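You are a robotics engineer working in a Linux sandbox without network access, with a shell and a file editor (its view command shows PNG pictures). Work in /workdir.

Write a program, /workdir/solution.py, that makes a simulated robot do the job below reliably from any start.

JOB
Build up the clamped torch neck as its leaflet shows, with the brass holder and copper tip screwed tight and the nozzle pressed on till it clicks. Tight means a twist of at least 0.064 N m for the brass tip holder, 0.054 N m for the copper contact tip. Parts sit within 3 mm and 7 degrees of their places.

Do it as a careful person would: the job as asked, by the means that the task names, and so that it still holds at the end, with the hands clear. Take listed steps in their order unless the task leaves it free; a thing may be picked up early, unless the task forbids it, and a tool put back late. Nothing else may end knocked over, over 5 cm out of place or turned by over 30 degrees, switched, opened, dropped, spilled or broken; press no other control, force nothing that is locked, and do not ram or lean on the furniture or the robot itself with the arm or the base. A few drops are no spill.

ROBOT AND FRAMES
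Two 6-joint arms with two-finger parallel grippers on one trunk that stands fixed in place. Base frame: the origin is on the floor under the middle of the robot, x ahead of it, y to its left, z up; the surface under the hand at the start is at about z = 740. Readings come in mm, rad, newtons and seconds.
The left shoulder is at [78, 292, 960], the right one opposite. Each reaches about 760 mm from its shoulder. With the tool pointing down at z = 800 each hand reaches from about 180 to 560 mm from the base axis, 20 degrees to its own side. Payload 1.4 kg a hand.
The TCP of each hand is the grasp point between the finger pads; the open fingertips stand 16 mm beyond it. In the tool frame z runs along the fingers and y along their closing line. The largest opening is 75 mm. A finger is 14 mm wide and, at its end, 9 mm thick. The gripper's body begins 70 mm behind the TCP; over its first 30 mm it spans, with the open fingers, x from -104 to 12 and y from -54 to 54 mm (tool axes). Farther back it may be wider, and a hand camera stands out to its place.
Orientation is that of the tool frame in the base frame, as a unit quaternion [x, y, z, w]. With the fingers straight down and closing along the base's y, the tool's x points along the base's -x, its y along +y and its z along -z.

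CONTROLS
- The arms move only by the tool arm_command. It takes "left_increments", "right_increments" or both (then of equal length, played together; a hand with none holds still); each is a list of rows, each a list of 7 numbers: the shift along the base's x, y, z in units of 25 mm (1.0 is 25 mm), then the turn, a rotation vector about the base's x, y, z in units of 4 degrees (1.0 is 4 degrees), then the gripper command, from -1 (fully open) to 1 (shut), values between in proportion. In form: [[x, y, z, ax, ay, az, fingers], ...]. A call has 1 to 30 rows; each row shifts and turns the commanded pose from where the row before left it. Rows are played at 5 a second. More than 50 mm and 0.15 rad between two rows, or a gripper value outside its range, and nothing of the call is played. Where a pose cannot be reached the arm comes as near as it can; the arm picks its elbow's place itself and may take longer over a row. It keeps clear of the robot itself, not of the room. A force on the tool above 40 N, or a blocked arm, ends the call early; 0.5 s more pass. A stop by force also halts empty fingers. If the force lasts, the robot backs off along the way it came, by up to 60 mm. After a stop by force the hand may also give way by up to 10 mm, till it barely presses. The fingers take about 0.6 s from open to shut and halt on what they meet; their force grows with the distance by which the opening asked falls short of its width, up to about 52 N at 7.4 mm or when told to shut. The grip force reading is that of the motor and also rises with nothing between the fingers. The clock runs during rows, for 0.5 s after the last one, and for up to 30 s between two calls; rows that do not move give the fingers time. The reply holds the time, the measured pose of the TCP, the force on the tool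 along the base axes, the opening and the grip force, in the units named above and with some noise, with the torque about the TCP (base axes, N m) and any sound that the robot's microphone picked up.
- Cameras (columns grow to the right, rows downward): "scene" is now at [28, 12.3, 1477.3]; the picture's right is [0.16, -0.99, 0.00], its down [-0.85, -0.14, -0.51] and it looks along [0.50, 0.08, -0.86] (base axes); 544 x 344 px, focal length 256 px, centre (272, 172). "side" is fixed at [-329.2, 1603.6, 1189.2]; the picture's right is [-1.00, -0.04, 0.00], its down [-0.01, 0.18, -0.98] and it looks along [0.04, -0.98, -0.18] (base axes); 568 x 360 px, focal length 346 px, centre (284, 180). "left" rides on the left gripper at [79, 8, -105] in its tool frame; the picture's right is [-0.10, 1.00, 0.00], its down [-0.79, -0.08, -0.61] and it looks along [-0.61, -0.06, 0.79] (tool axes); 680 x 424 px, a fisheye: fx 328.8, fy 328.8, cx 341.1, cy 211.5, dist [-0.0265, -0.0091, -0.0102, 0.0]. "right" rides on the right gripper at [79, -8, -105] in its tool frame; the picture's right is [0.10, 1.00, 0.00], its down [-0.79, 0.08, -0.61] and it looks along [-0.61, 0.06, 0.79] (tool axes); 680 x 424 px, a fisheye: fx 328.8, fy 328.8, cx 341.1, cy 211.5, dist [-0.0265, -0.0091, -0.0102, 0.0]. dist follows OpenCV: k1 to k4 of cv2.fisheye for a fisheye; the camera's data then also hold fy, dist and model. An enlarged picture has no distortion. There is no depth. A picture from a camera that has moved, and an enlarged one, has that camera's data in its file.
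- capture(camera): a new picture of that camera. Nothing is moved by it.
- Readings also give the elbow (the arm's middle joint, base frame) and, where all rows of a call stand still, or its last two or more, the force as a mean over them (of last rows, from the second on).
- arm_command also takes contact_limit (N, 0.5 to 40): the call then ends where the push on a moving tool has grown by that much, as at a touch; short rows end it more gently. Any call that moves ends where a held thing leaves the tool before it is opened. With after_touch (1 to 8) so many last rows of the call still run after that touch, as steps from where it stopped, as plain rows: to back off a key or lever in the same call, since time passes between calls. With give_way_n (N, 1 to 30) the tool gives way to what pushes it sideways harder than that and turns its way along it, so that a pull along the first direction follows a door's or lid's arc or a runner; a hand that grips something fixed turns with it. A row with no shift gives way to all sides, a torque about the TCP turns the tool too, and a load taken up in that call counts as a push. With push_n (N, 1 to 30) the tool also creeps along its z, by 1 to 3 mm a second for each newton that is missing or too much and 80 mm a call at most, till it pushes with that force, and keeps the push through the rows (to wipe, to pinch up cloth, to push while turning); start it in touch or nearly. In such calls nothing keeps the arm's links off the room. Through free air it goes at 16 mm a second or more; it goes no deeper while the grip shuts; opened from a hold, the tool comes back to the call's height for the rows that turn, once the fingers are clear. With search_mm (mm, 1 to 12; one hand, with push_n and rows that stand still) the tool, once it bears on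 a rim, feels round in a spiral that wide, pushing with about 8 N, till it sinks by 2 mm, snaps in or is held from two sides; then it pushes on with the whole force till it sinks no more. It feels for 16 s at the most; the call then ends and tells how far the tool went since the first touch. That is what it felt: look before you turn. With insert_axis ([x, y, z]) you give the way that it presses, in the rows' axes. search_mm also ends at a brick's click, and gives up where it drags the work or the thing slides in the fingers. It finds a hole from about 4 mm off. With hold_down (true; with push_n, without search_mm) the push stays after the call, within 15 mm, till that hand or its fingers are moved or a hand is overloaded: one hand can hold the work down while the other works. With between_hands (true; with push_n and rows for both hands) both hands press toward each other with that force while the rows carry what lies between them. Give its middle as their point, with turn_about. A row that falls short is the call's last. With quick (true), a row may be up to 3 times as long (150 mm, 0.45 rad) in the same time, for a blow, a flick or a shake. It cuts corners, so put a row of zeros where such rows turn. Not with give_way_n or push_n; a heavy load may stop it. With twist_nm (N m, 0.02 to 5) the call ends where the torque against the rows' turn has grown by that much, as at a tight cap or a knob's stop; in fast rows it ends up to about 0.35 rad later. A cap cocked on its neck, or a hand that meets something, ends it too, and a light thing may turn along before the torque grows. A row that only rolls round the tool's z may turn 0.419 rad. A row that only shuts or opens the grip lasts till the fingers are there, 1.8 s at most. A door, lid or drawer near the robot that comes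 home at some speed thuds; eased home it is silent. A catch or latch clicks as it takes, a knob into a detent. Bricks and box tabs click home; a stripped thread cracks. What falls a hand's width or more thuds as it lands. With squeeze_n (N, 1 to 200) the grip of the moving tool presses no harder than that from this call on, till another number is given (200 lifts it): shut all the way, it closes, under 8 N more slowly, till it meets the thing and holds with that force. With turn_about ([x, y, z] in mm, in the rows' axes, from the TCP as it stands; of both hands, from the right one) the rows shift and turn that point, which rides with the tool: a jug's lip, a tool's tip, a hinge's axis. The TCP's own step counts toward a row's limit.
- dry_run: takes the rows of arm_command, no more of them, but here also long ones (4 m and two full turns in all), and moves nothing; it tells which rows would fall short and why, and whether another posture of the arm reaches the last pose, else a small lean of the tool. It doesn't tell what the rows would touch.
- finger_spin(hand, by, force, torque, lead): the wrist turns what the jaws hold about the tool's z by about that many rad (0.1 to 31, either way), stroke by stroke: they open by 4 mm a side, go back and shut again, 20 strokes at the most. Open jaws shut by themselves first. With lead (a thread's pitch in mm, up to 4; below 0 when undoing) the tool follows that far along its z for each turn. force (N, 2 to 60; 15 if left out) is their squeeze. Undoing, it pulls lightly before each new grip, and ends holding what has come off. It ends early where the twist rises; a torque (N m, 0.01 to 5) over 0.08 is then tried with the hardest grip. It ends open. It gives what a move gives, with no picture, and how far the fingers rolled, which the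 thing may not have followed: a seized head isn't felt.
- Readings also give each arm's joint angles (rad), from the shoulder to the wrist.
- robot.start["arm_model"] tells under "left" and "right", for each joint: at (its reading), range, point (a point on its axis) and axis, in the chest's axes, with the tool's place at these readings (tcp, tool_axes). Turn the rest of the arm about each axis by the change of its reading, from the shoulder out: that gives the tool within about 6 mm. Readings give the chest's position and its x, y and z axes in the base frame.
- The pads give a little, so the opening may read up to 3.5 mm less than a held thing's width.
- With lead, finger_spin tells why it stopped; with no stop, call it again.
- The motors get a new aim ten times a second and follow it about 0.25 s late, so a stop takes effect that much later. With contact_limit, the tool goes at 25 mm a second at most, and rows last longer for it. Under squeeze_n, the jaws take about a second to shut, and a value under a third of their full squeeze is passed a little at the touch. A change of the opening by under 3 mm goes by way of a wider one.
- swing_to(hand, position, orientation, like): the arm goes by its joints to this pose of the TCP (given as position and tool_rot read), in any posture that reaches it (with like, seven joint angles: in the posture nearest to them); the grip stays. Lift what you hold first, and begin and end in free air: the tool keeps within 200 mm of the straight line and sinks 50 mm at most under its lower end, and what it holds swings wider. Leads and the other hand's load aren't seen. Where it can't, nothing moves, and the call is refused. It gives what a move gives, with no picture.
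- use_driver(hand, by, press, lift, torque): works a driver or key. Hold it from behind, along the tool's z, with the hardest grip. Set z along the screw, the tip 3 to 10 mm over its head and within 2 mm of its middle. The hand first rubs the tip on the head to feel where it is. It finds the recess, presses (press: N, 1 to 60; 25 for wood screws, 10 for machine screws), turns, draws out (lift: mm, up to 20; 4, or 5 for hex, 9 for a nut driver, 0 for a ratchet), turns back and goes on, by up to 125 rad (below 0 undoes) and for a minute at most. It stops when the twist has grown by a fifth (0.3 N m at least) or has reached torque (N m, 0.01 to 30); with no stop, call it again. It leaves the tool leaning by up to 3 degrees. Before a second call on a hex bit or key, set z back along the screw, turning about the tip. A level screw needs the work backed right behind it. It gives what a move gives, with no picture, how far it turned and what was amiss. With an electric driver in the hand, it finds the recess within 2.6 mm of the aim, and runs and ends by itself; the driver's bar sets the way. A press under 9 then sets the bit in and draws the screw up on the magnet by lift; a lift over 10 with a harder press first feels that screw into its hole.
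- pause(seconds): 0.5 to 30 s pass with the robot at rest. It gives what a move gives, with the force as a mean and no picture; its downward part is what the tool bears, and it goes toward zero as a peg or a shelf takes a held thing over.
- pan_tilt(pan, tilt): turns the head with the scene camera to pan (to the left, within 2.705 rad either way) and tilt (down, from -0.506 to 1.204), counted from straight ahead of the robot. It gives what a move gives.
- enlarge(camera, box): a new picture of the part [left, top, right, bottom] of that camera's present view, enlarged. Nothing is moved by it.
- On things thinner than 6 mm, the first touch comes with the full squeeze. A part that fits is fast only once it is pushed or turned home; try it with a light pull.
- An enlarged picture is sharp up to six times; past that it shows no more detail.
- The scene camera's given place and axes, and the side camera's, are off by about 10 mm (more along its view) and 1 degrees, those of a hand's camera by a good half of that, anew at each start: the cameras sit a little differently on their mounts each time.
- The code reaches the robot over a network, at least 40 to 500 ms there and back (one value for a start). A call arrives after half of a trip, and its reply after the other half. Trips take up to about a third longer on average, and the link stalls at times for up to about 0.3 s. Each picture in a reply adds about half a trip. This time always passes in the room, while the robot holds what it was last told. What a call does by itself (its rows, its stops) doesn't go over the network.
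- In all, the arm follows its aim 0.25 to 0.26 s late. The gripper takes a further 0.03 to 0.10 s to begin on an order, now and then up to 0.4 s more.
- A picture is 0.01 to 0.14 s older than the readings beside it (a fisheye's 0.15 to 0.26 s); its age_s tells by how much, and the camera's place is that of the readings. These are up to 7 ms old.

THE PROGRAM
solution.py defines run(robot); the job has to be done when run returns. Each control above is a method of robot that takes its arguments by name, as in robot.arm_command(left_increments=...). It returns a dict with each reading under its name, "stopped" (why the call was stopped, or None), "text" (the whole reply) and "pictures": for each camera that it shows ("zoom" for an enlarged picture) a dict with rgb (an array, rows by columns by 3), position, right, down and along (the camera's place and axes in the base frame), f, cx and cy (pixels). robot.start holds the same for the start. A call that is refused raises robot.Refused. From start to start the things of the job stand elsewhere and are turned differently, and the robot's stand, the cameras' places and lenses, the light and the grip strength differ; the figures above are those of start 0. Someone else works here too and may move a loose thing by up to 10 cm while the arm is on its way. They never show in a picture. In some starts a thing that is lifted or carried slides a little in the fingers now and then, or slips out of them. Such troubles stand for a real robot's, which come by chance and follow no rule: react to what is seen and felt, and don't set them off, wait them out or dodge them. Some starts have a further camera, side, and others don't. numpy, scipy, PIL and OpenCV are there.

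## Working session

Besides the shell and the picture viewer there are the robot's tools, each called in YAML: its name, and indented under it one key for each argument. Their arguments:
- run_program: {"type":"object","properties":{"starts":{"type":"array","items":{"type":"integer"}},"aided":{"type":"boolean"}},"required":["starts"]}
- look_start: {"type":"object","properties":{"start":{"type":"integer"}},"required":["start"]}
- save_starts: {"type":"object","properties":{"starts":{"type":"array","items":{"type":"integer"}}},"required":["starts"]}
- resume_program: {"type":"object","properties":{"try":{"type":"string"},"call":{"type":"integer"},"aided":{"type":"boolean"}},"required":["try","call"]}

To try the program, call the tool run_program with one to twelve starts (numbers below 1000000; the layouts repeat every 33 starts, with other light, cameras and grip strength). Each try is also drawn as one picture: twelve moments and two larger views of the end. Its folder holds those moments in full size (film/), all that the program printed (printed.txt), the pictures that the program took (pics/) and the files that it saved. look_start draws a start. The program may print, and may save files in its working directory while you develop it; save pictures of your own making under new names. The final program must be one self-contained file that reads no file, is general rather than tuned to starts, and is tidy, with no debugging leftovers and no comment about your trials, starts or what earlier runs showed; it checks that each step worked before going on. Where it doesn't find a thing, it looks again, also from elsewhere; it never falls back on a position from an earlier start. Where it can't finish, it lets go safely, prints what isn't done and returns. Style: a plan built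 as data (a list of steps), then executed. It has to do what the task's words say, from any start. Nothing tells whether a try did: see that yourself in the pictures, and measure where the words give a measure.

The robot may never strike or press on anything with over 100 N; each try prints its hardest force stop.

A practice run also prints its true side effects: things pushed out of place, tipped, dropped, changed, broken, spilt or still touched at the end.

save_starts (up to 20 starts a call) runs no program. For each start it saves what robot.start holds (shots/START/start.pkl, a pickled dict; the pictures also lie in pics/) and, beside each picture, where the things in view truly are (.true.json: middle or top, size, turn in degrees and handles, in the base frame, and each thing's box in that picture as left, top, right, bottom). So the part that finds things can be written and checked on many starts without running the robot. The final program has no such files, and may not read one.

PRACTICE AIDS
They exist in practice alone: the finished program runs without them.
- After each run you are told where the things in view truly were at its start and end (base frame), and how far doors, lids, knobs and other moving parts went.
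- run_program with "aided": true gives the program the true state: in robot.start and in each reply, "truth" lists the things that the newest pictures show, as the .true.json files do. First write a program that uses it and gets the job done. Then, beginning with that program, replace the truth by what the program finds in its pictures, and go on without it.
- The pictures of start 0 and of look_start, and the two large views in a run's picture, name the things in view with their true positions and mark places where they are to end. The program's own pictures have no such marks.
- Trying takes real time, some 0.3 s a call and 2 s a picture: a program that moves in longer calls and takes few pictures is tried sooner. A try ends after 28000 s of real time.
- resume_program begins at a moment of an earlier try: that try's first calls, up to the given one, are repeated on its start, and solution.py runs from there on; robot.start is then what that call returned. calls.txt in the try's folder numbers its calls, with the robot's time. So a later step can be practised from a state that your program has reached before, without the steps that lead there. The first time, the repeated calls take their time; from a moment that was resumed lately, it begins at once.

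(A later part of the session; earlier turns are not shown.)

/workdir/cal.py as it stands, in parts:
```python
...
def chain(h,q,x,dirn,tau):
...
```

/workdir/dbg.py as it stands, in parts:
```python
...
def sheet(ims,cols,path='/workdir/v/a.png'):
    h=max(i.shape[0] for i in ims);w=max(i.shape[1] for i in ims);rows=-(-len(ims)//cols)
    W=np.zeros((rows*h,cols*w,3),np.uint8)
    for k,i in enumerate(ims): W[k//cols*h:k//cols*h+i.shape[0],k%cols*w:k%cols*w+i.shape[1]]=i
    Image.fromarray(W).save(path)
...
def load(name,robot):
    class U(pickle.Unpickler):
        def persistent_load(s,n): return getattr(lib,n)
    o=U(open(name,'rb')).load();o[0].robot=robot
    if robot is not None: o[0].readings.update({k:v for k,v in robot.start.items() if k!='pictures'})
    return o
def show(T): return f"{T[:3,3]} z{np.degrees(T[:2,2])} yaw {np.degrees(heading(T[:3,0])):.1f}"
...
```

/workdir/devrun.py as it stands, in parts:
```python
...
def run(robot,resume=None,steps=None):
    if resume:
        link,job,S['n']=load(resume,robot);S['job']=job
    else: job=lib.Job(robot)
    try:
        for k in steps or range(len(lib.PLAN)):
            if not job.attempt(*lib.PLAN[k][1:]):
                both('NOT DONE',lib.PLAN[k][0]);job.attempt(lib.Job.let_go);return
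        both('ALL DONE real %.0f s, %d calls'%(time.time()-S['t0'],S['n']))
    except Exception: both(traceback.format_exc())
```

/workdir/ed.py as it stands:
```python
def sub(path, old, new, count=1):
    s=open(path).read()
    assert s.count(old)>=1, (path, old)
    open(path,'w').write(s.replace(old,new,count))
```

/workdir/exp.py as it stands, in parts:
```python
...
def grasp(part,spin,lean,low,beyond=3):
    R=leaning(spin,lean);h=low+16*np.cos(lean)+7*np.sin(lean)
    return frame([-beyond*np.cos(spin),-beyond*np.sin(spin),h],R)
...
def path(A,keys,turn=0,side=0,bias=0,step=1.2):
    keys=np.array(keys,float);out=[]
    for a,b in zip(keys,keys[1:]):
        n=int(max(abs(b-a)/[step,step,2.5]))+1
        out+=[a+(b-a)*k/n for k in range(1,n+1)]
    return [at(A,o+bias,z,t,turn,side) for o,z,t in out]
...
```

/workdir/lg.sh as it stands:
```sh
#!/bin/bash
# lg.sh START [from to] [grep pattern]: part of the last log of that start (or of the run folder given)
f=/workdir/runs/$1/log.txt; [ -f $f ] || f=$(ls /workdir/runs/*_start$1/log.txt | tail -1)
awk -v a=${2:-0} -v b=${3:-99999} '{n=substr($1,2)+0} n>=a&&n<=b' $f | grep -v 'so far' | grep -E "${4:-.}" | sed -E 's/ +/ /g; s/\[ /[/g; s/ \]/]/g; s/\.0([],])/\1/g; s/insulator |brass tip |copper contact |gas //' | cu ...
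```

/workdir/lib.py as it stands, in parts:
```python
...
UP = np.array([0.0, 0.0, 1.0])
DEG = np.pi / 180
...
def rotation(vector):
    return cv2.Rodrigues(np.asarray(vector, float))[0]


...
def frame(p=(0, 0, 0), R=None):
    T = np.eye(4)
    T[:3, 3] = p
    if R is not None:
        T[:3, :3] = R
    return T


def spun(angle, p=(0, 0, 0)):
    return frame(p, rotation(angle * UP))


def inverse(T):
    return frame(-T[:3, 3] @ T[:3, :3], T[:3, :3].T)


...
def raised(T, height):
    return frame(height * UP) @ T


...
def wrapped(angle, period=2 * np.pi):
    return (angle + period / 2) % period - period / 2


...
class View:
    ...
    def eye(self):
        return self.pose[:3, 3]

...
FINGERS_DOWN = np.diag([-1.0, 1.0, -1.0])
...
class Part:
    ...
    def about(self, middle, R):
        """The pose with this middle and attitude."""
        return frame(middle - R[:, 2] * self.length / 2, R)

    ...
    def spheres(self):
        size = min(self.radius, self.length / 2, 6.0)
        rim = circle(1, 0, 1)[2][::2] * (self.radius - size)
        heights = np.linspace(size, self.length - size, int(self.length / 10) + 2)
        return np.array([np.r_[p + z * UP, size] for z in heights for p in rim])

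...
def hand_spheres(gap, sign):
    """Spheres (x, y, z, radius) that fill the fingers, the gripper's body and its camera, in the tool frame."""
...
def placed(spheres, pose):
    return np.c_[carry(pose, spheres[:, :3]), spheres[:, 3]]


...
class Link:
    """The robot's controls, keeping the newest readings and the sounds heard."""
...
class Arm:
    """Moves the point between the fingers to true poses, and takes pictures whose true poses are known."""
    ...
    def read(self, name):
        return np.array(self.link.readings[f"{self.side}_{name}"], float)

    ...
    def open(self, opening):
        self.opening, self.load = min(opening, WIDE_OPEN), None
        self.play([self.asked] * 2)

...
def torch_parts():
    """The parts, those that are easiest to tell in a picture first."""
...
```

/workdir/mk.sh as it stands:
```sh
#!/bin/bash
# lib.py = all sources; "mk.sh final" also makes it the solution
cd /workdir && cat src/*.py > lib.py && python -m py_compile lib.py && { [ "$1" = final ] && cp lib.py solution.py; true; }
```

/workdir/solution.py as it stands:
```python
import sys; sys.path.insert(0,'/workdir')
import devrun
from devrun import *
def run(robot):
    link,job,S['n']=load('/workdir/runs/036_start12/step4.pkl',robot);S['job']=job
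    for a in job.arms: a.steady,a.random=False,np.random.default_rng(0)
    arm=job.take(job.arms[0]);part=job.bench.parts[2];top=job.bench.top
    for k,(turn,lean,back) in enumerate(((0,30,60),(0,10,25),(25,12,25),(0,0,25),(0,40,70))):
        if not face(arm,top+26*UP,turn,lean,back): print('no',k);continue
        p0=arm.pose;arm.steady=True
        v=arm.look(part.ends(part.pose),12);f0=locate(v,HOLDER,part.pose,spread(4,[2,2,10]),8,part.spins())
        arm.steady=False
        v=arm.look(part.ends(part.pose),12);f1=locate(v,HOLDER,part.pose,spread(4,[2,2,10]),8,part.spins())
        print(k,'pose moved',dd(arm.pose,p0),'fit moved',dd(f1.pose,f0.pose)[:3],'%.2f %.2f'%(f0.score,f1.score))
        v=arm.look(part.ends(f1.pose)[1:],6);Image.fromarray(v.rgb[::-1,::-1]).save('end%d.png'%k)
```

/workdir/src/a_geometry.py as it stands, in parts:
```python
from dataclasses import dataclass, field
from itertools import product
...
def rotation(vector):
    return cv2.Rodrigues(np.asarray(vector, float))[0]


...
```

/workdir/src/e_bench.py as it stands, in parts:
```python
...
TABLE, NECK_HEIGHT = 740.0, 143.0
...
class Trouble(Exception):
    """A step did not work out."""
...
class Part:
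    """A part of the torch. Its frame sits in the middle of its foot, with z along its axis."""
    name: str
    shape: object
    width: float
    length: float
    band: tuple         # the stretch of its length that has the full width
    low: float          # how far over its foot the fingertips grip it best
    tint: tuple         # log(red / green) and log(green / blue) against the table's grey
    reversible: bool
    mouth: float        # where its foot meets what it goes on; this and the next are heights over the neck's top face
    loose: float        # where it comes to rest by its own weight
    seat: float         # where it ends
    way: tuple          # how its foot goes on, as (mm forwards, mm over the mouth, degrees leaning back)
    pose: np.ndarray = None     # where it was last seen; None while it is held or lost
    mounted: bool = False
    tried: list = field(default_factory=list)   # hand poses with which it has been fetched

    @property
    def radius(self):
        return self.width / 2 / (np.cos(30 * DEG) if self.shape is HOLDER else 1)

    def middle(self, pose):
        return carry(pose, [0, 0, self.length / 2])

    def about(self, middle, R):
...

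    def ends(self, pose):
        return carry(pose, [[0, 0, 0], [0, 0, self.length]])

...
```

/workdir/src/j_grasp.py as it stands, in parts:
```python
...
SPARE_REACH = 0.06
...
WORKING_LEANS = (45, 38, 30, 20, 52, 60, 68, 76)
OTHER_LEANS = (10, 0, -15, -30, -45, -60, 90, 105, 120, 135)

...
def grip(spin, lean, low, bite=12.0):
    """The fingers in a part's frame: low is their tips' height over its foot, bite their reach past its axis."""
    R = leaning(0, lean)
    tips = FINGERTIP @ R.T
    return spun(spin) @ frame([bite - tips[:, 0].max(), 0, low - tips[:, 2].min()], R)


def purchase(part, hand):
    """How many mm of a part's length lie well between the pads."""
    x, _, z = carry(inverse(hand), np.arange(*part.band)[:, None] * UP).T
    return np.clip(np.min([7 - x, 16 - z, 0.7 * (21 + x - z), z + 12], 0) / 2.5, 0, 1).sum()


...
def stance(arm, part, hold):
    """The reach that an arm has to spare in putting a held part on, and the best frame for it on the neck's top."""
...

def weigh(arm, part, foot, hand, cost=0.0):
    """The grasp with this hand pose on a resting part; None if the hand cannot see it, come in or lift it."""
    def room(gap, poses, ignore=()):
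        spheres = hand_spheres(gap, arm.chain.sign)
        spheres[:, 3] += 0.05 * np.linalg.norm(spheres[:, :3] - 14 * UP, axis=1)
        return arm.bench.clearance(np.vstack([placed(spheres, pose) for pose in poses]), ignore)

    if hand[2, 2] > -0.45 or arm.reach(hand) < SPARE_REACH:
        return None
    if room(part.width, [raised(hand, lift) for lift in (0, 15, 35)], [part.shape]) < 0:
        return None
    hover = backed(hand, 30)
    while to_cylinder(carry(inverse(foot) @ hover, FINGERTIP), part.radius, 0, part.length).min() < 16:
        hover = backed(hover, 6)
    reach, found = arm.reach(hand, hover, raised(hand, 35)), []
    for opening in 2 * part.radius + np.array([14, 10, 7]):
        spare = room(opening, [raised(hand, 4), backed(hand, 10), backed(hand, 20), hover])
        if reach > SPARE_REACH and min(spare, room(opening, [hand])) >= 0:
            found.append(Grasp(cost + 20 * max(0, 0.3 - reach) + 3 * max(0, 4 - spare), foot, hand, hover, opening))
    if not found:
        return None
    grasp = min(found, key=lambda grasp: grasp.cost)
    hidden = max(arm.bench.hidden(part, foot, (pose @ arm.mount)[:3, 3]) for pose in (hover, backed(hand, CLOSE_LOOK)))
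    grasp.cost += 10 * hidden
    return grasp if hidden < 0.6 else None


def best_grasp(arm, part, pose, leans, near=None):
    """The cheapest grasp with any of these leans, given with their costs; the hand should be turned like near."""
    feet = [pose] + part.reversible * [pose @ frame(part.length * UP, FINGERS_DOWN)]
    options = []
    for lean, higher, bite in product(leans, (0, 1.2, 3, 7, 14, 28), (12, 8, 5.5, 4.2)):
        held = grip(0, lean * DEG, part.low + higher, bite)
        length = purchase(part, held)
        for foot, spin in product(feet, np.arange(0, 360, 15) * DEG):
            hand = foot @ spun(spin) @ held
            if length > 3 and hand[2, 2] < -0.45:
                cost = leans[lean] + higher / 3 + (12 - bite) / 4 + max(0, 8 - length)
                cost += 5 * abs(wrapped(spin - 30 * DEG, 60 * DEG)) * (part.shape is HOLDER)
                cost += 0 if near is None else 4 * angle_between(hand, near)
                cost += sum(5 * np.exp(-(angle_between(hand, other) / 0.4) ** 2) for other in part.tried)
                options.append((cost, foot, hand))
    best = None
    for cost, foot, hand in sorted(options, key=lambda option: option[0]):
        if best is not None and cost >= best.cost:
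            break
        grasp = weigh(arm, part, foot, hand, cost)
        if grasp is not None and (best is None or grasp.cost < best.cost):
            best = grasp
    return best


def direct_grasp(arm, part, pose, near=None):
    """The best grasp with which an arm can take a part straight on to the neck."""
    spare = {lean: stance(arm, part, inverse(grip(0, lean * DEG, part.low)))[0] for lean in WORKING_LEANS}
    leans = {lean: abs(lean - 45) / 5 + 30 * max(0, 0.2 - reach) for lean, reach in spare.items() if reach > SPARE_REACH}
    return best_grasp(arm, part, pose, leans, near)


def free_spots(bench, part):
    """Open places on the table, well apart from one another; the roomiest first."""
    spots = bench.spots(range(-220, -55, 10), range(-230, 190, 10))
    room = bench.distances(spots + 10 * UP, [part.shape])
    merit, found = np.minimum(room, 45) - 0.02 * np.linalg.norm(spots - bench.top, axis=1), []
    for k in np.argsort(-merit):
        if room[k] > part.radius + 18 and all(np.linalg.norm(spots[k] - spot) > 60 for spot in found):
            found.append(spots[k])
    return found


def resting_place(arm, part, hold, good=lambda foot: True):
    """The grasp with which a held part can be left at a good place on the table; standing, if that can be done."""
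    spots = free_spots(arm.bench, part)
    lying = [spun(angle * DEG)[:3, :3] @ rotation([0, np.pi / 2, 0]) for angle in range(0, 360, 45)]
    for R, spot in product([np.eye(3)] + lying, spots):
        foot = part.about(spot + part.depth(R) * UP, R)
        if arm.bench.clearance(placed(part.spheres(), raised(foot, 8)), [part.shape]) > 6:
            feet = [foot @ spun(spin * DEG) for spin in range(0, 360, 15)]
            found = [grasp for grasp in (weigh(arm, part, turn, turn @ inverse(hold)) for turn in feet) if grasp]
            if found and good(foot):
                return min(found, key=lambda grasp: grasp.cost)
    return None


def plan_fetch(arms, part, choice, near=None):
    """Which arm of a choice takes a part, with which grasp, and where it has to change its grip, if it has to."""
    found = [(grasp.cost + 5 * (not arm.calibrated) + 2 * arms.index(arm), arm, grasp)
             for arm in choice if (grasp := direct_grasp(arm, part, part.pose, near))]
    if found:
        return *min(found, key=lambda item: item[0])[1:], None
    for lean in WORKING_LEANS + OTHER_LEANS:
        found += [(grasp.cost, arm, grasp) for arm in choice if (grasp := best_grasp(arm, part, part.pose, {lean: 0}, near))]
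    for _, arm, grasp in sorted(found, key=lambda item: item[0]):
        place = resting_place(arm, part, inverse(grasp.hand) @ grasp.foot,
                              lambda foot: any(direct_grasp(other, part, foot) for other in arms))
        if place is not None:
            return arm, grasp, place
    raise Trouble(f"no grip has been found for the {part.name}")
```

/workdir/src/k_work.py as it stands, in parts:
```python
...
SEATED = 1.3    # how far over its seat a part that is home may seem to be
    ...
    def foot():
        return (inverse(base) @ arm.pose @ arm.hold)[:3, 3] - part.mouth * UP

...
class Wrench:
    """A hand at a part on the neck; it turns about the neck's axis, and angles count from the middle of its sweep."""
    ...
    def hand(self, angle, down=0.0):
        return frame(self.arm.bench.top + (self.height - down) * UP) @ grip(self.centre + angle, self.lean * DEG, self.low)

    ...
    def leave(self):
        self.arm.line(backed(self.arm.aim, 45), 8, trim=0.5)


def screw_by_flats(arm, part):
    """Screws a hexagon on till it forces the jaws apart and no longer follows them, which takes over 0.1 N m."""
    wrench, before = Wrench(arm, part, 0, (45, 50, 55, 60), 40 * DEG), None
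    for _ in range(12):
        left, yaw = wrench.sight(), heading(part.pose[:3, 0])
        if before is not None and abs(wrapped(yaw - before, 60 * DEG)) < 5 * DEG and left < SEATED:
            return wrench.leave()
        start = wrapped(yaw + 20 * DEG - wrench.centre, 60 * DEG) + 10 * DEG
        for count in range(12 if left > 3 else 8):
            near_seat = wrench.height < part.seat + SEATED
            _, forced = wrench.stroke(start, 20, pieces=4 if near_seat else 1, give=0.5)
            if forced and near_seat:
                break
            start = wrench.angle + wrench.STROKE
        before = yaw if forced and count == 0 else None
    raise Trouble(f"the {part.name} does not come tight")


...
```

resume_program:
  try: "036_start12"
  call: 234
  aided: true

```text
start 12: the program ran to its end; ended at 497 s after 21 calls; force stops 0; side effects: none; picture: runs/039_start12/film.png
truly, at the start (base frame, mm): insulator ring middle [578.0, 41.0, 746.0], turned -51.0 degrees; gas diffuser middle [465.0, -35.0, 752.0], turned -115.0 degrees; brass tip holder middle [336.0, -61.0, 746.0], turned -132.0 degrees; copper contact tip middle [418.0, 0.0, 757.0], turned -154.0 degrees; conical nozzle middle [313.0, 69.0, 778.0], turned -87.0 degrees; yellow control lead middle [168.0, -196.0, 745.0]; blue peg board middle [375.0, 37.0, 753.0], turned -136.0 degrees; yellow plug middle [271.0, -257.0, 749.0], turned -135.0 degrees; yellow plug middle [229.0, -299.0, 749.0], turned -135.0 degrees; black plug middle [176.0, -352.0, 751.0], turned -135.0 degrees; leaflet middle [617.0, -199.0, 873.0], turned -140.0 degrees
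truly, at the end (base frame, mm): insulator ring middle [517.0, -57.0, 861.0], turned -76.0 degrees; gas diffuser middle [465.0, -35.0, 752.0], turned -115.0 degrees; brass tip holder middle [517.0, -57.0, 896.0], turned 113.0 degrees; copper contact tip middle [418.0, 0.0, 757.0], turned -154.0 degrees; conical nozzle middle [313.0, 69.0, 778.0], turned -87.0 degrees; leaflet middle [617.0, -199.0, 873.0], turned -140.0 degrees; blue peg board middle [375.0, 37.0, 753.0], turned -136.0 degrees; yellow plug middle [271.0, -257.0, 749.0], turned -135.0 degrees; yellow plug middle [229.0, -299.0, 749.0], turned -135.0 degrees; yellow control lead middle [168.0, -196.0, 745.0]; black plug middle [176.0, -352.0, 751.0], turned -135.0 degrees
0 pose moved [-0.29  0.41 -0.39 -0.    0.    0.  ] fit moved [-0.15  0.05  0.26] 0.91 0.92
no 1
2 pose moved [-0.1  -0.19 -0.41 -0.05  0.1   0.01] fit moved [-0.28  0.47  0.04] 0.79 0.79
no 3
4 pose moved [-0.1  -0.01 -0.2  -0.   -0.   -0.  ] fit moved [-0.56 -0.85 -0.03] 0.93 0.92
```

```bash
cd /workdir && python - <<'EOF'
from dbg import *
ims=[np.asarray(Image.open('runs/039_start12/end%d.png'%k)) for k in (0,2)]
sheet(ims,2)
EOF
sed -i 's/036_start12/036_start18/' solution.py
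```

```text
(no output)
```

View /workdir/v/a.png

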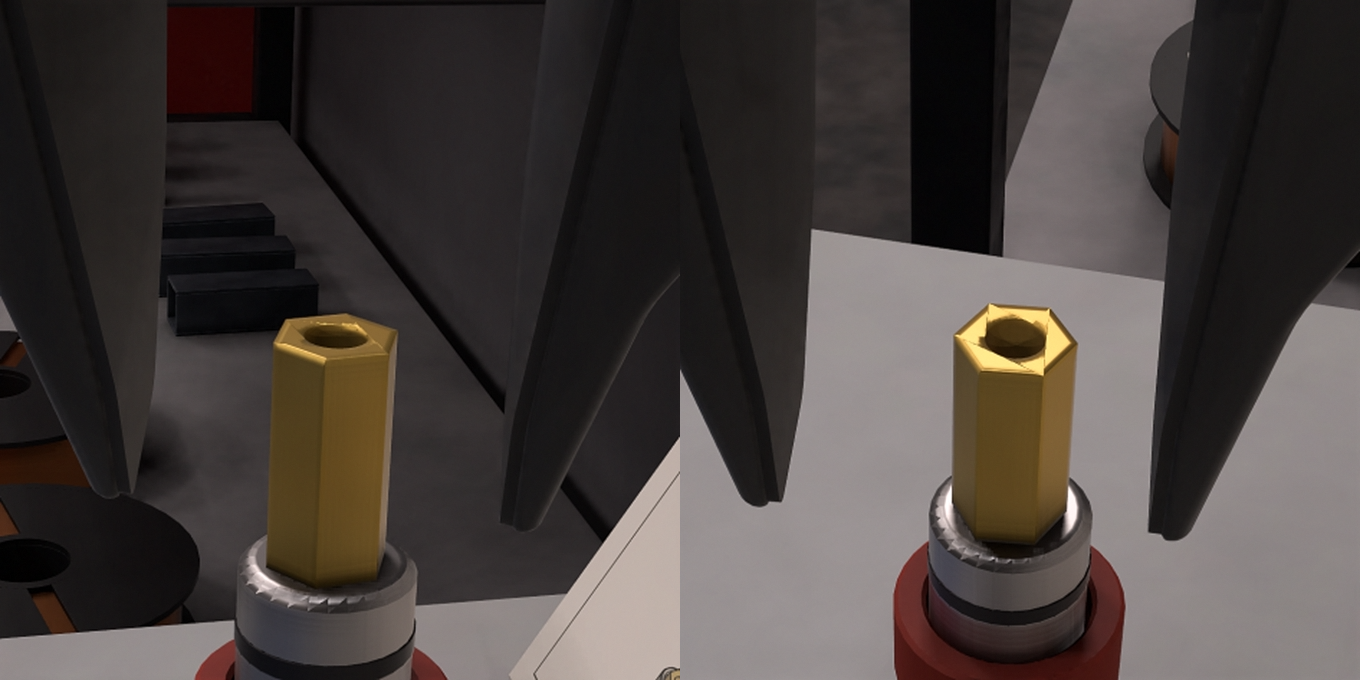

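resume_program:
  try: "036_start18"
  call: 124
  aided: true

```text
start 18: the program ran to its end; ended at 279 s after 24 calls; force stops 0; side effects: none; picture: runs/040_start18/film.png
truly, at the start (base frame, mm): insulator ring middle [345.0, 268.0, 746.0], turned 146.0 degrees; gas diffuser middle [283.0, -74.0, 752.0], turned -110.0 degrees; brass tip holder middle [341.0, -14.0, 746.0], turned -123.0 degrees; copper contact tip middle [464.0, 254.0, 757.0], turned 114.0 degrees; conical nozzle middle [450.0, 165.0, 778.0], turned 77.0 degrees; black plug middle [473.0, -325.0, 751.0], turned -90.0 degrees; black power lead middle [358.0, -355.0, 746.0]; yellow plug middle [473.0, -250.0, 749.0], turned -90.0 degrees; yellow control lead middle [357.0, -220.0, 745.0]; black plug middle [473.0, -385.0, 751.0], turned -90.0 degrees; yellow plug middle [473.0, -190.0, 749.0], turned -90.0 degrees; red plug middle [473.0, -460.0, 748.0], turned -90.0 degrees; blue peg board middle [383.0, 14.0, 753.0], turned -89.0 degrees
truly, at the end (base frame, mm): insulator ring middle [506.0, 125.0, 861.0], turned -160.0 degrees; gas diffuser middle [283.0, -72.0, 752.0], turned -111.0 degrees; brass tip holder middle [458.0, 87.0, 753.0], turned 127.0 degrees; copper contact tip middle [464.0, 254.0, 757.0], turned 114.0 degrees; conical nozzle middle [450.0, 165.0, 778.0], turned 77.0 degrees; blue peg board middle [383.0, 14.0, 753.0], turned -89.0 degrees; leaflet middle [698.0, 92.0, 873.0], turned -73.0 degrees; yellow plug middle [473.0, -190.0, 749.0], turned -90.0 degrees; yellow control lead middle [357.0, -220.0, 745.0]; yellow plug middle [473.0, -250.0, 749.0], turned -90.0 degrees
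0 pose moved [ 0.09 -0.1   0.09 -0.02 -0.11  0.  ] fit moved [-0.66 -1.85  7.12] 0.18 0.13
1 pose moved [ 0.    0.01 -0.1   0.    0.    0.  ] fit moved [ 1.05 -0.5   0.78] 0.30 0.29
2 pose moved [ 0.2  -0.02  0.19  0.11  0.    0.01] fit moved [-0.8   0.03  1.13] 0.23 0.23
no 3
4 pose moved [-0.19  0.22  0.32 -0.09  0.13 -0.04] fit moved [ 0.01 -0.37  1.28] 0.22 0.19
```

View /workdir/runs/040_start18/film.png

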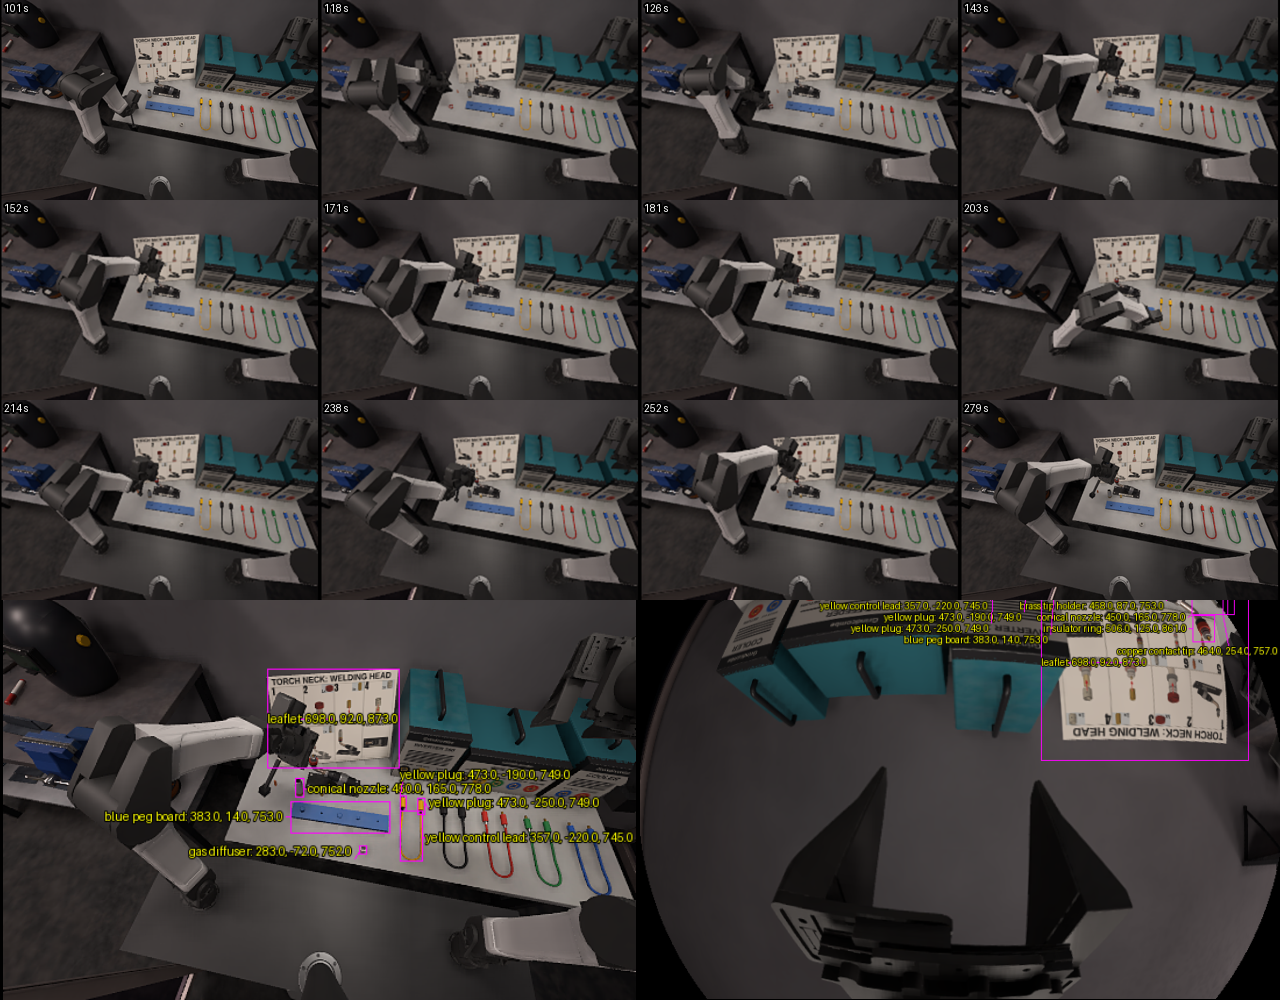

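```bash
cd /workdir && cat runs/040_start18/log.txt | cut -c1-150; sed -n '120,128p' runs/040_start18/calls.txt; echo; sed -n '120,126p' runs/036_start18/calls.txt; ./lg.sh 036_start18 120 128 | cut -c1-140
```

```text
[126 246s]   travel l [0.35 0.29 1.73 0.59 1.51 0.02] shift [ 0.01  0.02 -0.11]
[132 256s]   travel l [0.35 0.7  1.03 1.23 1.52 0.02] shift [ 0.01  0.02 -0.11]
[138 264s]   travel l [0.38 0.68 1.06 1.21 1.61 0.47] shift [ 0.01  0.02 -0.11]
[144 274s]   travel l [0.35 0.13 2.04 0.27 1.52 0.02] shift [ 0.01  0.02 -0.11]
120 233.3 s enlarge
121 235.8 s arm_command
122 238.4 s arm_command
123 238.8 s enlarge
124 239.9 s enlarge
125 240.7 s dry_run
126 245.5 s arm_command
127 245.9 s enlarge
128 248.5 s pause

120 238.5 s enlarge
121 241.0 s arm_command
122 243.6 s arm_command
123 243.9 s enlarge
124 245.4 s enlarge
125 246.9 s dry_run
126 250.8 s arm_command
[120 238s] see holder held [-0.18 0.03 0.02 -0.27 -0.31 -0.09] 0.87 215 | rel [-1.74 0.88 2.47] gap 12.3 ([506, 125, 899], 159, 0, [886, 912
[123 244s] neck l [-0.22 -0.23 -0.15 -0.08 0.03 -0.02] 0.88 303
[124 244s] see holder on [-1.95 0.91 0.35 -0.08 0.09 0.11] 0.80 238 | rel [-1.95 0.91 3.35] gap 27.2 ([506, 125, 899], 159, 0, [886, 912])
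[124 244s] STEP 4 real 318
[124 244s] wrench lean 45
[126 251s] travel l [0.35 0.17 1.96 0.21 1.52 0.03] shift [0. 0. 0.]
[127 251s] neck l [-0.55 -1. -0.33 -0.06 0. -0.05] 0.85 272
[128 251s] see holder on [0.5 -0.3 0.42 0.07 -0.06 -0.07] 0.86 306 | rel [-1.44 0.61 3.77] gap 26.2 ([506, 125, 899], 159, 0, [886, 912])
```

```bash
cd /workdir && python - <<'EOF'
from ed import sub
E='src/e_bench.py'
sub(E,'''    reversible: bool
''','''    reversible: bool    # whether it looks the same with either end down
''')
sub(E,'''    mounted: bool = False
''','''    mounted: bool = False
    end_known: bool = False     # whether it has turned out that only this end of it will do as its foot
''')
sub(E,'''    def ends(self, pose):''','''    def end_for_end(self, pose):
        return pose @ frame(self.length * UP, FINGERS_DOWN)

    def ends(self, pose):''')
J='src/j_grasp.py'
sub(J,'''def best_grasp(arm, part, pose, leans, near=None):
    """The cheapest grasp with any of these leans, given with their costs; the hand should be turned like near."""
    feet = [pose] + part.reversible * [pose @ frame(part.length * UP, FINGERS_DOWN)]
''','''def best_grasp(arm, part, pose, leans, near=None, either_end=True):
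    """The cheapest grasp with any of these leans, given with their costs; the hand should be turned like near."""
    feet = [pose] + (part.reversible and either_end) * [part.end_for_end(pose)]
''')
sub(J,'if length > 3 and hand[2, 2] < -0.45:','if length > 3 and downward(hand):')
sub(J,'options.append((cost, foot, hand))','options.append((cost, pose if part.end_known else foot, hand))')
sub(J,'if hand[2, 2] > -0.45 or arm.reach','if not downward(hand) or arm.reach')
sub(J,'''def weigh(arm''','''def downward(hand):
    """Whether the fingers point down enough; near the table they must be steeper."""
    return hand[2, 2] < (-0.45 if hand[2, 3] < TABLE + 100 else -0.2)


def weigh(arm''')
sub(J,'return best_grasp(arm, part, pose, leans, near)','return best_grasp(arm, part, pose, leans, near, either_end=not part.end_known)')
sub(J,'product([np.eye(3)] + lying, spots)','product([np.eye(3)] + lying + part.reversible * [FINGERS_DOWN], spots)')
K='src/k_work.py'
sub(K,'''    """Screws a hexagon on till it forces the jaws apart and no longer follows them, which takes over 0.1 N m."""
    wrench, before = Wrench(arm, part, 0, (45, 50, 55, 60), 40 * DEG), None
    for _ in range(12):
''','''    """Screws a hexagon on till it forces the jaws apart and no longer follows them, which takes over 0.1 N m.

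    Both its ends look alike, but only one takes the stud: the other slips right down over it and turns freely."""
    wrench, before, free_strokes = Wrench(arm, part, 0, (45, 50, 55, 60), 40 * DEG), None, 0
    for _ in range(10):
''')
sub(K,'''            return wrench.leave()
        start = wrapped(''','''            return wrench.leave()
        if left < SEATED and free_strokes >= 16:
            part.pose, part.mounted, part.end_known = part.end_for_end(part.pose), False, True
            raise Trouble(f"the {part.name} is upside down")
        start = wrapped(''')
sub(K,'''        before = yaw if forced and count == 0 else None
''','''        before = yaw if forced and count == 0 else None
        free_strokes = free_strokes + count + 1 if left < SEATED and not forced else 0
''')
sub('devrun.py','''        link,job,S['n']=load(resume,robot);S['job']=job
''','''        link,job,S['n']=load(resume,robot);S['job']=job
        for a in job.arms: a.steady,a.random=False,np.random.default_rng(0)
        for p,new in zip(job.bench.parts,torch_parts()): p.way,p.low=new.way,new.low
''')
EOF
./mk.sh; cat > t11.py <<'EOF'
# offline: can a flipped holder be taken off the neck and turned over, in each layout?
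from dbg import *
import time,sys
B=load('benches.pkl',None)[1]
class R: start=pickle.load(open('shots/0/start.pkl','rb'))
def desc(arm,g,part):
    h=inverse(g.foot)@g.hand;lean=np.degrees(np.arctan2(-h[2,0],-h[2,2]))
    return f"{arm.side[0]} c{g.cost:.0f} l{lean:.0f} o{g.opening-2*part.radius:.0f} p{purchase(part,h):.0f}"
for n,b in B.items():
    if sys.argv[1:] and str(n) not in sys.argv[1:]: continue
    link=Link(R);arms=[Arm(link,s,b) for s in('left','right')];arms.sort(key=lambda a:np.linalg.norm(b.top-a.chain.shoulder));arms[0].calibrated=True
    print(n,arms[0].side[0],'D%.0f'%np.hypot(*(b.top-arms[0].chain.shoulder)[:2]),end=' ');t=time.time()
    p=b.parts[0];p.pose=raised(b.neck,p.seat);p.mounted=True
    p=b.parts[2];p.pose=p.end_for_end(b.neck);p.end_known=True
    try:
        for k in range(3):
            arm,g,place=plan_fetch(arms,p,arms);print('|',desc(arm,g,p),'' if place is None else 'RELAY %s'%np.r_[place.foot[:3,3],place.foot[:3,2]].round(1),'%.0fs'%(time.time()-t),end=' ')
            if place is None: break
            p.pose=place.foot
    except Trouble as e: print('|',e,end=' ')
    print(flush=True)
EOF
(timeout 500 python t11.py 12 11 16 > o1.txt &); timeout 500 python t11.py 18 0 13; sleep 20; cat o1.txt
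```

```text
Traceback (most recent call last):
Traceback (most recent call last):
  File "/workdir/t11.py", line 4, in <module>
    B=load('benches.pkl',None)[1]
      ~~~~^^^^^^^^^^^^^^^^^^^^
  File "/workdir/dbg.py", line 45, in load
    o=U(open(name,'rb')).load();o[0].robot=robot
  File "/workdir/t11.py", line 4, in <module>
    B=load('benches.pkl',None)[1]
      ~~~~^^^^^^^^^^^^^^^^^^^^
AttributeError: Can't get attribute 'L' on <module '__main__' from '/workdir/t11.py'>
  File "/workdir/dbg.py", line 45, in load
    o=U(open(name,'rb')).load();o[0].robot=robot
AttributeError: Can't get attribute 'L' on <module '__main__' from '/workdir/t11.py'>
```

```bash
cd /workdir && sed -i 's/^B=load/class L: pass\nB=load/' t11.py; (timeout 500 python t11.py 12 11 16 > o1.txt &); timeout 500 python t11.py 18 0 13; sleep 10; cat o1.txt
```

```text
0 r D564 | r c7 l135 o14 p5 RELAY [345.1   1.1 746.    0.7   0.7   0. ] 190s | l c8 l76 o14 p14  194s 
13 r D428 | r c5 l135 o14 p5 RELAY [ 322.6 -159.2  746.     0.7    0.7    0. ] 188s | r c8 l76 o14 p14  190s 
11 r D578 | no grip has been found for the brass tip holder 
12 r D513 | r c7 l135 o14 p5 RELAY [ 355.6 -117.1  746.     0.     1.     0. ] 166s | r c9 l76 o14 p14  170s 
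16 l D377 | l c5 l135 o14 p5 RELAY [227.5 528.6 746.    1.    0.    0. ] 155s | l c8 l76 o14 p14  157s 
```

```bash
cd /workdir && python - <<'EOF'
from ed import sub
J='src/j_grasp.py'
sub(J,'''def downward(hand):
    """Whether the fingers point down enough; near the table they must be steeper."""
    return hand[2, 2] < (-0.45 if hand[2, 3] < TABLE + 100 else -0.2)
''','''def over_table(hand, spheres=hand_spheres(10, 0)):
    """Whether a hand points downwards and is wholly above the table."""
    return hand[2, 2] < -0.2 and (spheres[:, :3] @ hand[2, :3] - spheres[:, 3]).min() + hand[2, 3] > TABLE
''')
sub(J,'if length > 3 and downward(hand):','if length > 3 and over_table(hand):')
sub(J,'if not downward(hand) or arm.reach','if not over_table(hand) or arm.reach')
EOF
./mk.sh; cat > t12.py <<'EOF'
from dbg import *
import time,sys
class L: pass
B=load('benches.pkl',None)[1]
class R: start=pickle.load(open('shots/0/start.pkl','rb'))
b=B[11]
link=Link(R);arms=[Arm(link,s,b) for s in('left','right')];arms.sort(key=lambda a:np.linalg.norm(b.top-a.chain.shoulder));arms[0].calibrated=True
p=b.parts[0];p.pose=raised(b.neck,p.seat);p.mounted=True
p=b.parts[2];p.pose=p.end_for_end(b.neck);p.end_known=True
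for lean in (52,60,68,76):
    t=time.time();g=best_grasp(arms[0],p,p.pose,{lean:0})
    print(lean,g and (round(g.cost),show(g.hand)),'%.1f'%(time.time()-t),end=' ')
    if g:
        pl=resting_place(arms[0],p,inverse(g.hand)@g.foot);print(pl and (pl.foot[:3,3],pl.foot[:3,2],pl.cost),'%.1f'%(time.time()-t))
        h=p.about(np.array([300,0,746.]),rotation([0,np.pi/2,0]))
        print('  table room',max(((lambda H:(placed(hand_spheres(12,1),H)@[0,0,1,-1]).min()-TABLE)(h@spun(s*DEG)@inverse(g.foot)@g.hand),s) for s in range(0,360,15)))
EOF
python t12.py
```

```text
52 (0, '[578.24 -50.29 907.37] z[ 43.72 -11.28] yaw 165.5') 0.2 None 1.1
  table room (np.float64(-10.21108517791879), 210)
60 (0, '[577.59 -50.13 906.06] z[ 48.05 -12.4 ] yaw 165.5') 0.2 None 0.5
  table room (np.float64(-5.963461894323473), 210)
68 (0, '[577.25 -50.04 904.48] z[ 51.44 -13.28] yaw 165.5') 0.1 None 0.5
  table room (np.float64(-5.956364767594209), 210)
76 (2, '[577.23 -50.03 902.66] z[ 53.83 -13.89] yaw 165.5') 0.6 None 0.9
  table room (np.float64(-5.981259131056163), 210)
```

```bash
cd /workdir && python - <<'EOF'
from ed import sub
J='src/j_grasp.py'
sub(J,'near=None, either_end=True):','near=None, either_end=True, bites=BITES):')
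sub(J,'(0, 1.2, 3, 7, 14, 28), (12, 8, 5.5, 4.2)):','(0, 1.2, 3, 7, 14, 28), bites):')
sub(J,'''OTHER_LEANS =''','''BITES = (12, 8, 5.5, 4.2)
OTHER_LEANS =''')
sub(J,'''    for lean in WORKING_LEANS + OTHER_LEANS:
        found += [(grasp.cost, arm, grasp) for arm in choice if (grasp := best_grasp(arm, part, part.pose, {lean: 0}, near))]
''','''    for arm, lean, bites in product(choice, WORKING_LEANS + OTHER_LEANS, (BITES, BITES[-1:])):
        if grasp := best_grasp(arm, part, part.pose, {lean: 0}, near, bites=bites):
            found.append((grasp.cost + 2 * arms.index(arm), arm, grasp))
''')
EOF
./mk.sh;  (timeout 550 python t11.py 12 11 16 9 > o1.txt &); timeout 550 python t11.py 18 0 13 3 5; sleep 5; cat o1.txt
```

```text
0 r D564 | r c2 l-120 o14 p12 RELAY [345.1  19.4 746.    0.7  -0.7   0. ] 105s | r c8 l76 o14 p14  106s 
3 r D567 | r c2 l-120 o14 p12 RELAY [ 380.4 -112.4  746.     0.7   -0.7    0. ] 73s | r c7 l68 o14 p12  74s 
5 l D516 | l c2 l-120 o14 p12 RELAY [334.3 -36.4 746.    0.7   0.7   0. ] 96s | l c7 l68 o14 p12  97s 
13 r D428 | r c2 l-120 o14 p12 RELAY [ 331.8 -137.   746.    -0.    -1.     0. ] 206s | r c8 l68 o10 p12  208s 
9 r D527 | r c2 l-112 o14 p13 RELAY [ 301.5 -143.9  746.    -0.    -1.     0. ] 106s | r c9 l76 o14 p14  108s 
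11 r D578 | r c2 l-120 o14 p12 RELAY [374.   26.9 746.    0.7  -0.7   0. ] 35s | r c7 l68 o14 p12  36s 
12 r D513 | r c2 l-120 o14 p12 RELAY [ 355.6 -117.1  746.     0.     1.     0. ] 78s | r c8 l76 o14 p14  79s 
16 l D377 | l c2 l-120 o14 p12 RELAY [227.5 528.6 746.    1.    0.    0. ] 185s | l c8 l76 o14 p14  186s 
```

```bash
cd /workdir && python -m cProfile -s cumtime t11.py 12 | head -30 | cut -c1-130
```

```text
         145863 function calls (142545 primitive calls) in 0.531 seconds

   Ordered by: cumulative time

   ncalls  tottime  percall  cumtime  percall filename:lineno(function)
       19    0.002    0.000    0.958    0.050 __init__.py:1(<module>)
    143/1    0.002    0.000    0.532    0.532 {built-in method builtins.exec}
        1    0.000    0.000    0.532    0.532 t11.py:1(<module>)
    176/1    0.006    0.000    0.529    0.529 <frozen importlib._bootstrap>:1349(_find_and_load)
    176/1    0.001    0.000    0.529    0.529 <frozen importlib._bootstrap>:1304(_find_and_load_unlocked)
    172/1    0.001    0.000    0.529    0.529 <frozen importlib._bootstrap>:911(_load_unlocked)
    138/1    0.001    0.000    0.529    0.529 <frozen importlib._bootstrap_external>:1017(exec_module)
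    395/2    0.001    0.000    0.528    0.264 <frozen importlib._bootstrap>:480(_call_with_frames_removed)
        1    0.000    0.000    0.528    0.528 dbg.py:1(<module>)
        1    0.000    0.000    0.459    0.459 lib.py:1(<module>)
  172/163    0.000    0.000    0.300    0.002 <frozen importlib._bootstrap>:806(module_from_spec)
    16/13    0.000    0.000    0.295    0.023 <frozen importlib._bootstrap_external>:1315(create_module)
    16/13    0.275    0.017    0.294    0.023 {built-in method _imp.create_dynamic}
        1    0.001    0.001    0.247    0.247 __init__.py:68(bootstrap)
    358/8    0.000    0.000    0.244    0.031 {built-in method builtins.__import__}
   175/26    0.000    0.000    0.239    0.009 <frozen importlib._bootstrap>:1398(_handle_fromlist)
       22    0.000    0.000    0.237    0.011 __init__.py:71(import_module)
       22    0.000    0.000    0.237    0.011 <frozen importlib._bootstrap>:1383(_gcd_import)
      138    0.003    0.000    0.115    0.001 <frozen importlib._bootstrap_external>:1090(get_code)
        1    0.000    0.000    0.113    0.113 __config__.py:1(<module>)
      264    0.001    0.000    0.086    0.000 <frozen importlib._bootstrap_external>:1211(get_data)
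      264    0.077    0.000    0.077    0.000 {method 'read' of '_io.BufferedReader' objects}
        2    0.000    0.000    0.059    0.029 multiarray.py:1(<module>)
        1    0.000    0.000    0.052    0.052 Image.py:1(<module>)
        1    0.000    0.000    0.048    0.048 _arraypad_impl.py:1(<module>)
```

```bash
cd /workdir && python - <<'EOF' | cut -c1-130
import cProfile,pstats,sys
sys.argv=['t11.py','12']
class L: pass
cProfile.run(open('t11.py').read(),'prof')
pstats.Stats('prof').strip_dirs().sort_stats('cumtime').print_stats(22)
EOF
```

```text
12 r D513 | r c2 l-120 o14 p12 RELAY [ 355.6 -117.1  746.     0.     1.     0. ] 104s | r c8 l76 o14 p14  106s 
Mon Dec 21 17:19:58 2026    prof

         33283595 function calls (33250414 primitive calls) in 106.300 seconds

   Ordered by: cumulative time
   List reduced from 1278 to 22 due to restriction <22>

   ncalls  tottime  percall  cumtime  percall filename:lineno(function)
    150/1    0.003    0.000  106.301  106.301 {built-in method builtins.exec}
        2    0.005    0.002  105.857   52.929 lib.py:1455(plan_fetch)
       12    0.177    0.015   81.636    6.803 lib.py:1441(resting_place)
       97    0.013    0.000   69.377    0.715 lib.py:1423(direct_grasp)
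       47    0.000    0.000   66.358    1.412 lib.py:1466(<lambda>)
       60    0.000    0.000   66.358    1.106 {built-in method builtins.any}
      140    0.001    0.000   66.358    0.474 lib.py:1466(<genexpr>)
59475/31032    0.106    0.000   58.500    0.002 {built-in method builtins.min}
      169    3.144    0.019   45.721    0.271 lib.py:1398(best_grasp)
      776    0.169    0.000   44.725    0.058 lib.py:1353(stance)
    16135    0.040    0.000   37.976    0.002 lib.py:794(reach)
    44578    0.074    0.000   37.888    0.001 lib.py:795(<genexpr>)
    28443    0.232    0.000   37.334    0.001 lib.py:791(solve)
    28443    0.190    0.000   36.585    0.001 lib.py:513(solve)
  1264483    1.993    0.000   34.703    0.000 lib.py:18(rotation)
  1264483   32.012    0.000   32.012    0.000 {Rodrigues}
    22895    0.208    0.000   29.576    0.001 lib.py:703(clearance)
    22907    1.735    0.000   29.280    0.001 lib.py:687(distances)
    40542    0.109    0.000   28.937    0.001 lib.py:1371(weigh)
    28443    0.259    0.000   23.721    0.001 lib.py:478(correction)
    56886    6.050    0.000   23.138    0.000 lib.py:466(frames)
   516184    1.847    0.000   22.326    0.000 lib.py:45(spun)
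```

```bash
cd /workdir && python - <<'EOF'
from ed import sub
A='src/a_geometry.py'
sub(A,'from dataclasses','import math\nfrom dataclasses')
sub(A,'''    return cv2.Rodrigues(np.asarray(vector, float))[0]
''','''    x, y, z = map(float, vector)
    angle = math.hypot(x, y, z) or 1.0
    s, c = math.sin(angle) / angle, 2 * (math.sin(angle / 2) / angle) ** 2
    return np.array([[1 - c * (y * y + z * z), c * x * y - s * z, c * x * z + s * y],
                     [c * x * y + s * z, 1 - c * (x * x + z * z), c * y * z - s * x],
                     [c * x * z - s * y, c * y * z + s * x, 1 - c * (x * x + y * y)]])
''')
J='src/j_grasp.py'
s=open(J).read()
a=s.index('def direct_grasp'); b=s.index('def free_spots')
s=s[:a]+'''def working_leans(arm, part):
    """The leans of a grip with which an arm can put a part on the neck, and their costs."""
    spare = {lean: stance(arm, part, inverse(grip(0, lean * DEG, part.low)))[0] for lean in WORKING_LEANS}
    return {lean: abs(lean - 45) / 5 + 30 * max(0, 0.2 - reach) for lean, reach in spare.items() if reach > SPARE_REACH}


'''+s[b:]
a=s.index('def plan_fetch')
s=s[:a]+'''def plan_fetch(arms, part, choice, near=None):
    """Which arm of a choice takes a part, with which grasp, and where it has to change its grip, if it has to."""
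    leans = {arm: working_leans(arm, part) for arm in arms}

    def direct(arm, pose, near=None):
        return best_grasp(arm, part, pose, leans[arm], near, either_end=not part.end_known)

    def cost(option):
        arm, grasp = option
        return grasp.cost + 5 * (not arm.calibrated) + 2 * arms.index(arm)

    options = [(arm, grasp) for arm in choice if (grasp := direct(arm, part.pose, near))]
    if options:
        return *min(options, key=cost), None
    options = [(arm, grasp) for arm, lean, bites in product(choice, WORKING_LEANS + OTHER_LEANS, (BITES, BITES[-1:]))
               if (grasp := best_grasp(arm, part, part.pose, {lean: 0}, near, bites=bites))]
    for arm, grasp in sorted(options, key=cost):
        place = resting_place(arm, part, inverse(grasp.hand) @ grasp.foot,
                              lambda foot: any(direct(other, foot) for other in arms))
        if place is not None:
            return arm, grasp, place
    raise Trouble(f"no grip has been found for the {part.name}")
'''
s=s.replace('''        for foot, spin in product(feet, np.arange(0, 360, 15) * DEG):
            hand = foot @ spun(spin) @ held
            if length > 3 and over_table(hand):
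''','''        for foot, spin in sides if length > 3 else ():
            hand = sides[foot, spin] @ held
''') if False else s
open(J,'w').write(s)
EOF
./mk.sh; grep -n "direct_grasp" src/*.py devrun.py; (timeout 550 python t11.py 13 16 > o1.txt &); timeout 550 python t11.py 12 18; sleep 5; cat o1.txt
```

```text
12 r D513 | r c2 l-120 o14 p12 RELAY [ 355.6 -117.1  746.     0.     1.     0. ] 29s | r c8 l76 o14 p14  30s 
18 l D500 | l c2 l-120 o14 p12 RELAY [366.6 218.6 746.    0.7   0.7   0. ] 38s | l c5 l60 o14 p11  39s 
13 r D428 | r c2 l-120 o14 p12 RELAY [ 331.8 -137.   746.    -0.    -1.     0. ] 61s | r c8 l68 o10 p12  62s 
```

```bash
cd /workdir && cat > dev.sol <<'EOF'
import sys; sys.path.insert(0,'/workdir')
import devrun
def run(robot): devrun.run(robot)
EOF
cp dev.sol solution.py; cat o1.txt | tail -1
```

```text
13 r D428 | r c2 l-120 o14 p12 RELAY [ 331.8 -137.   746.    -0.    -1.     0. ] 61s | r c8 l68 o10 p12  62s 
```

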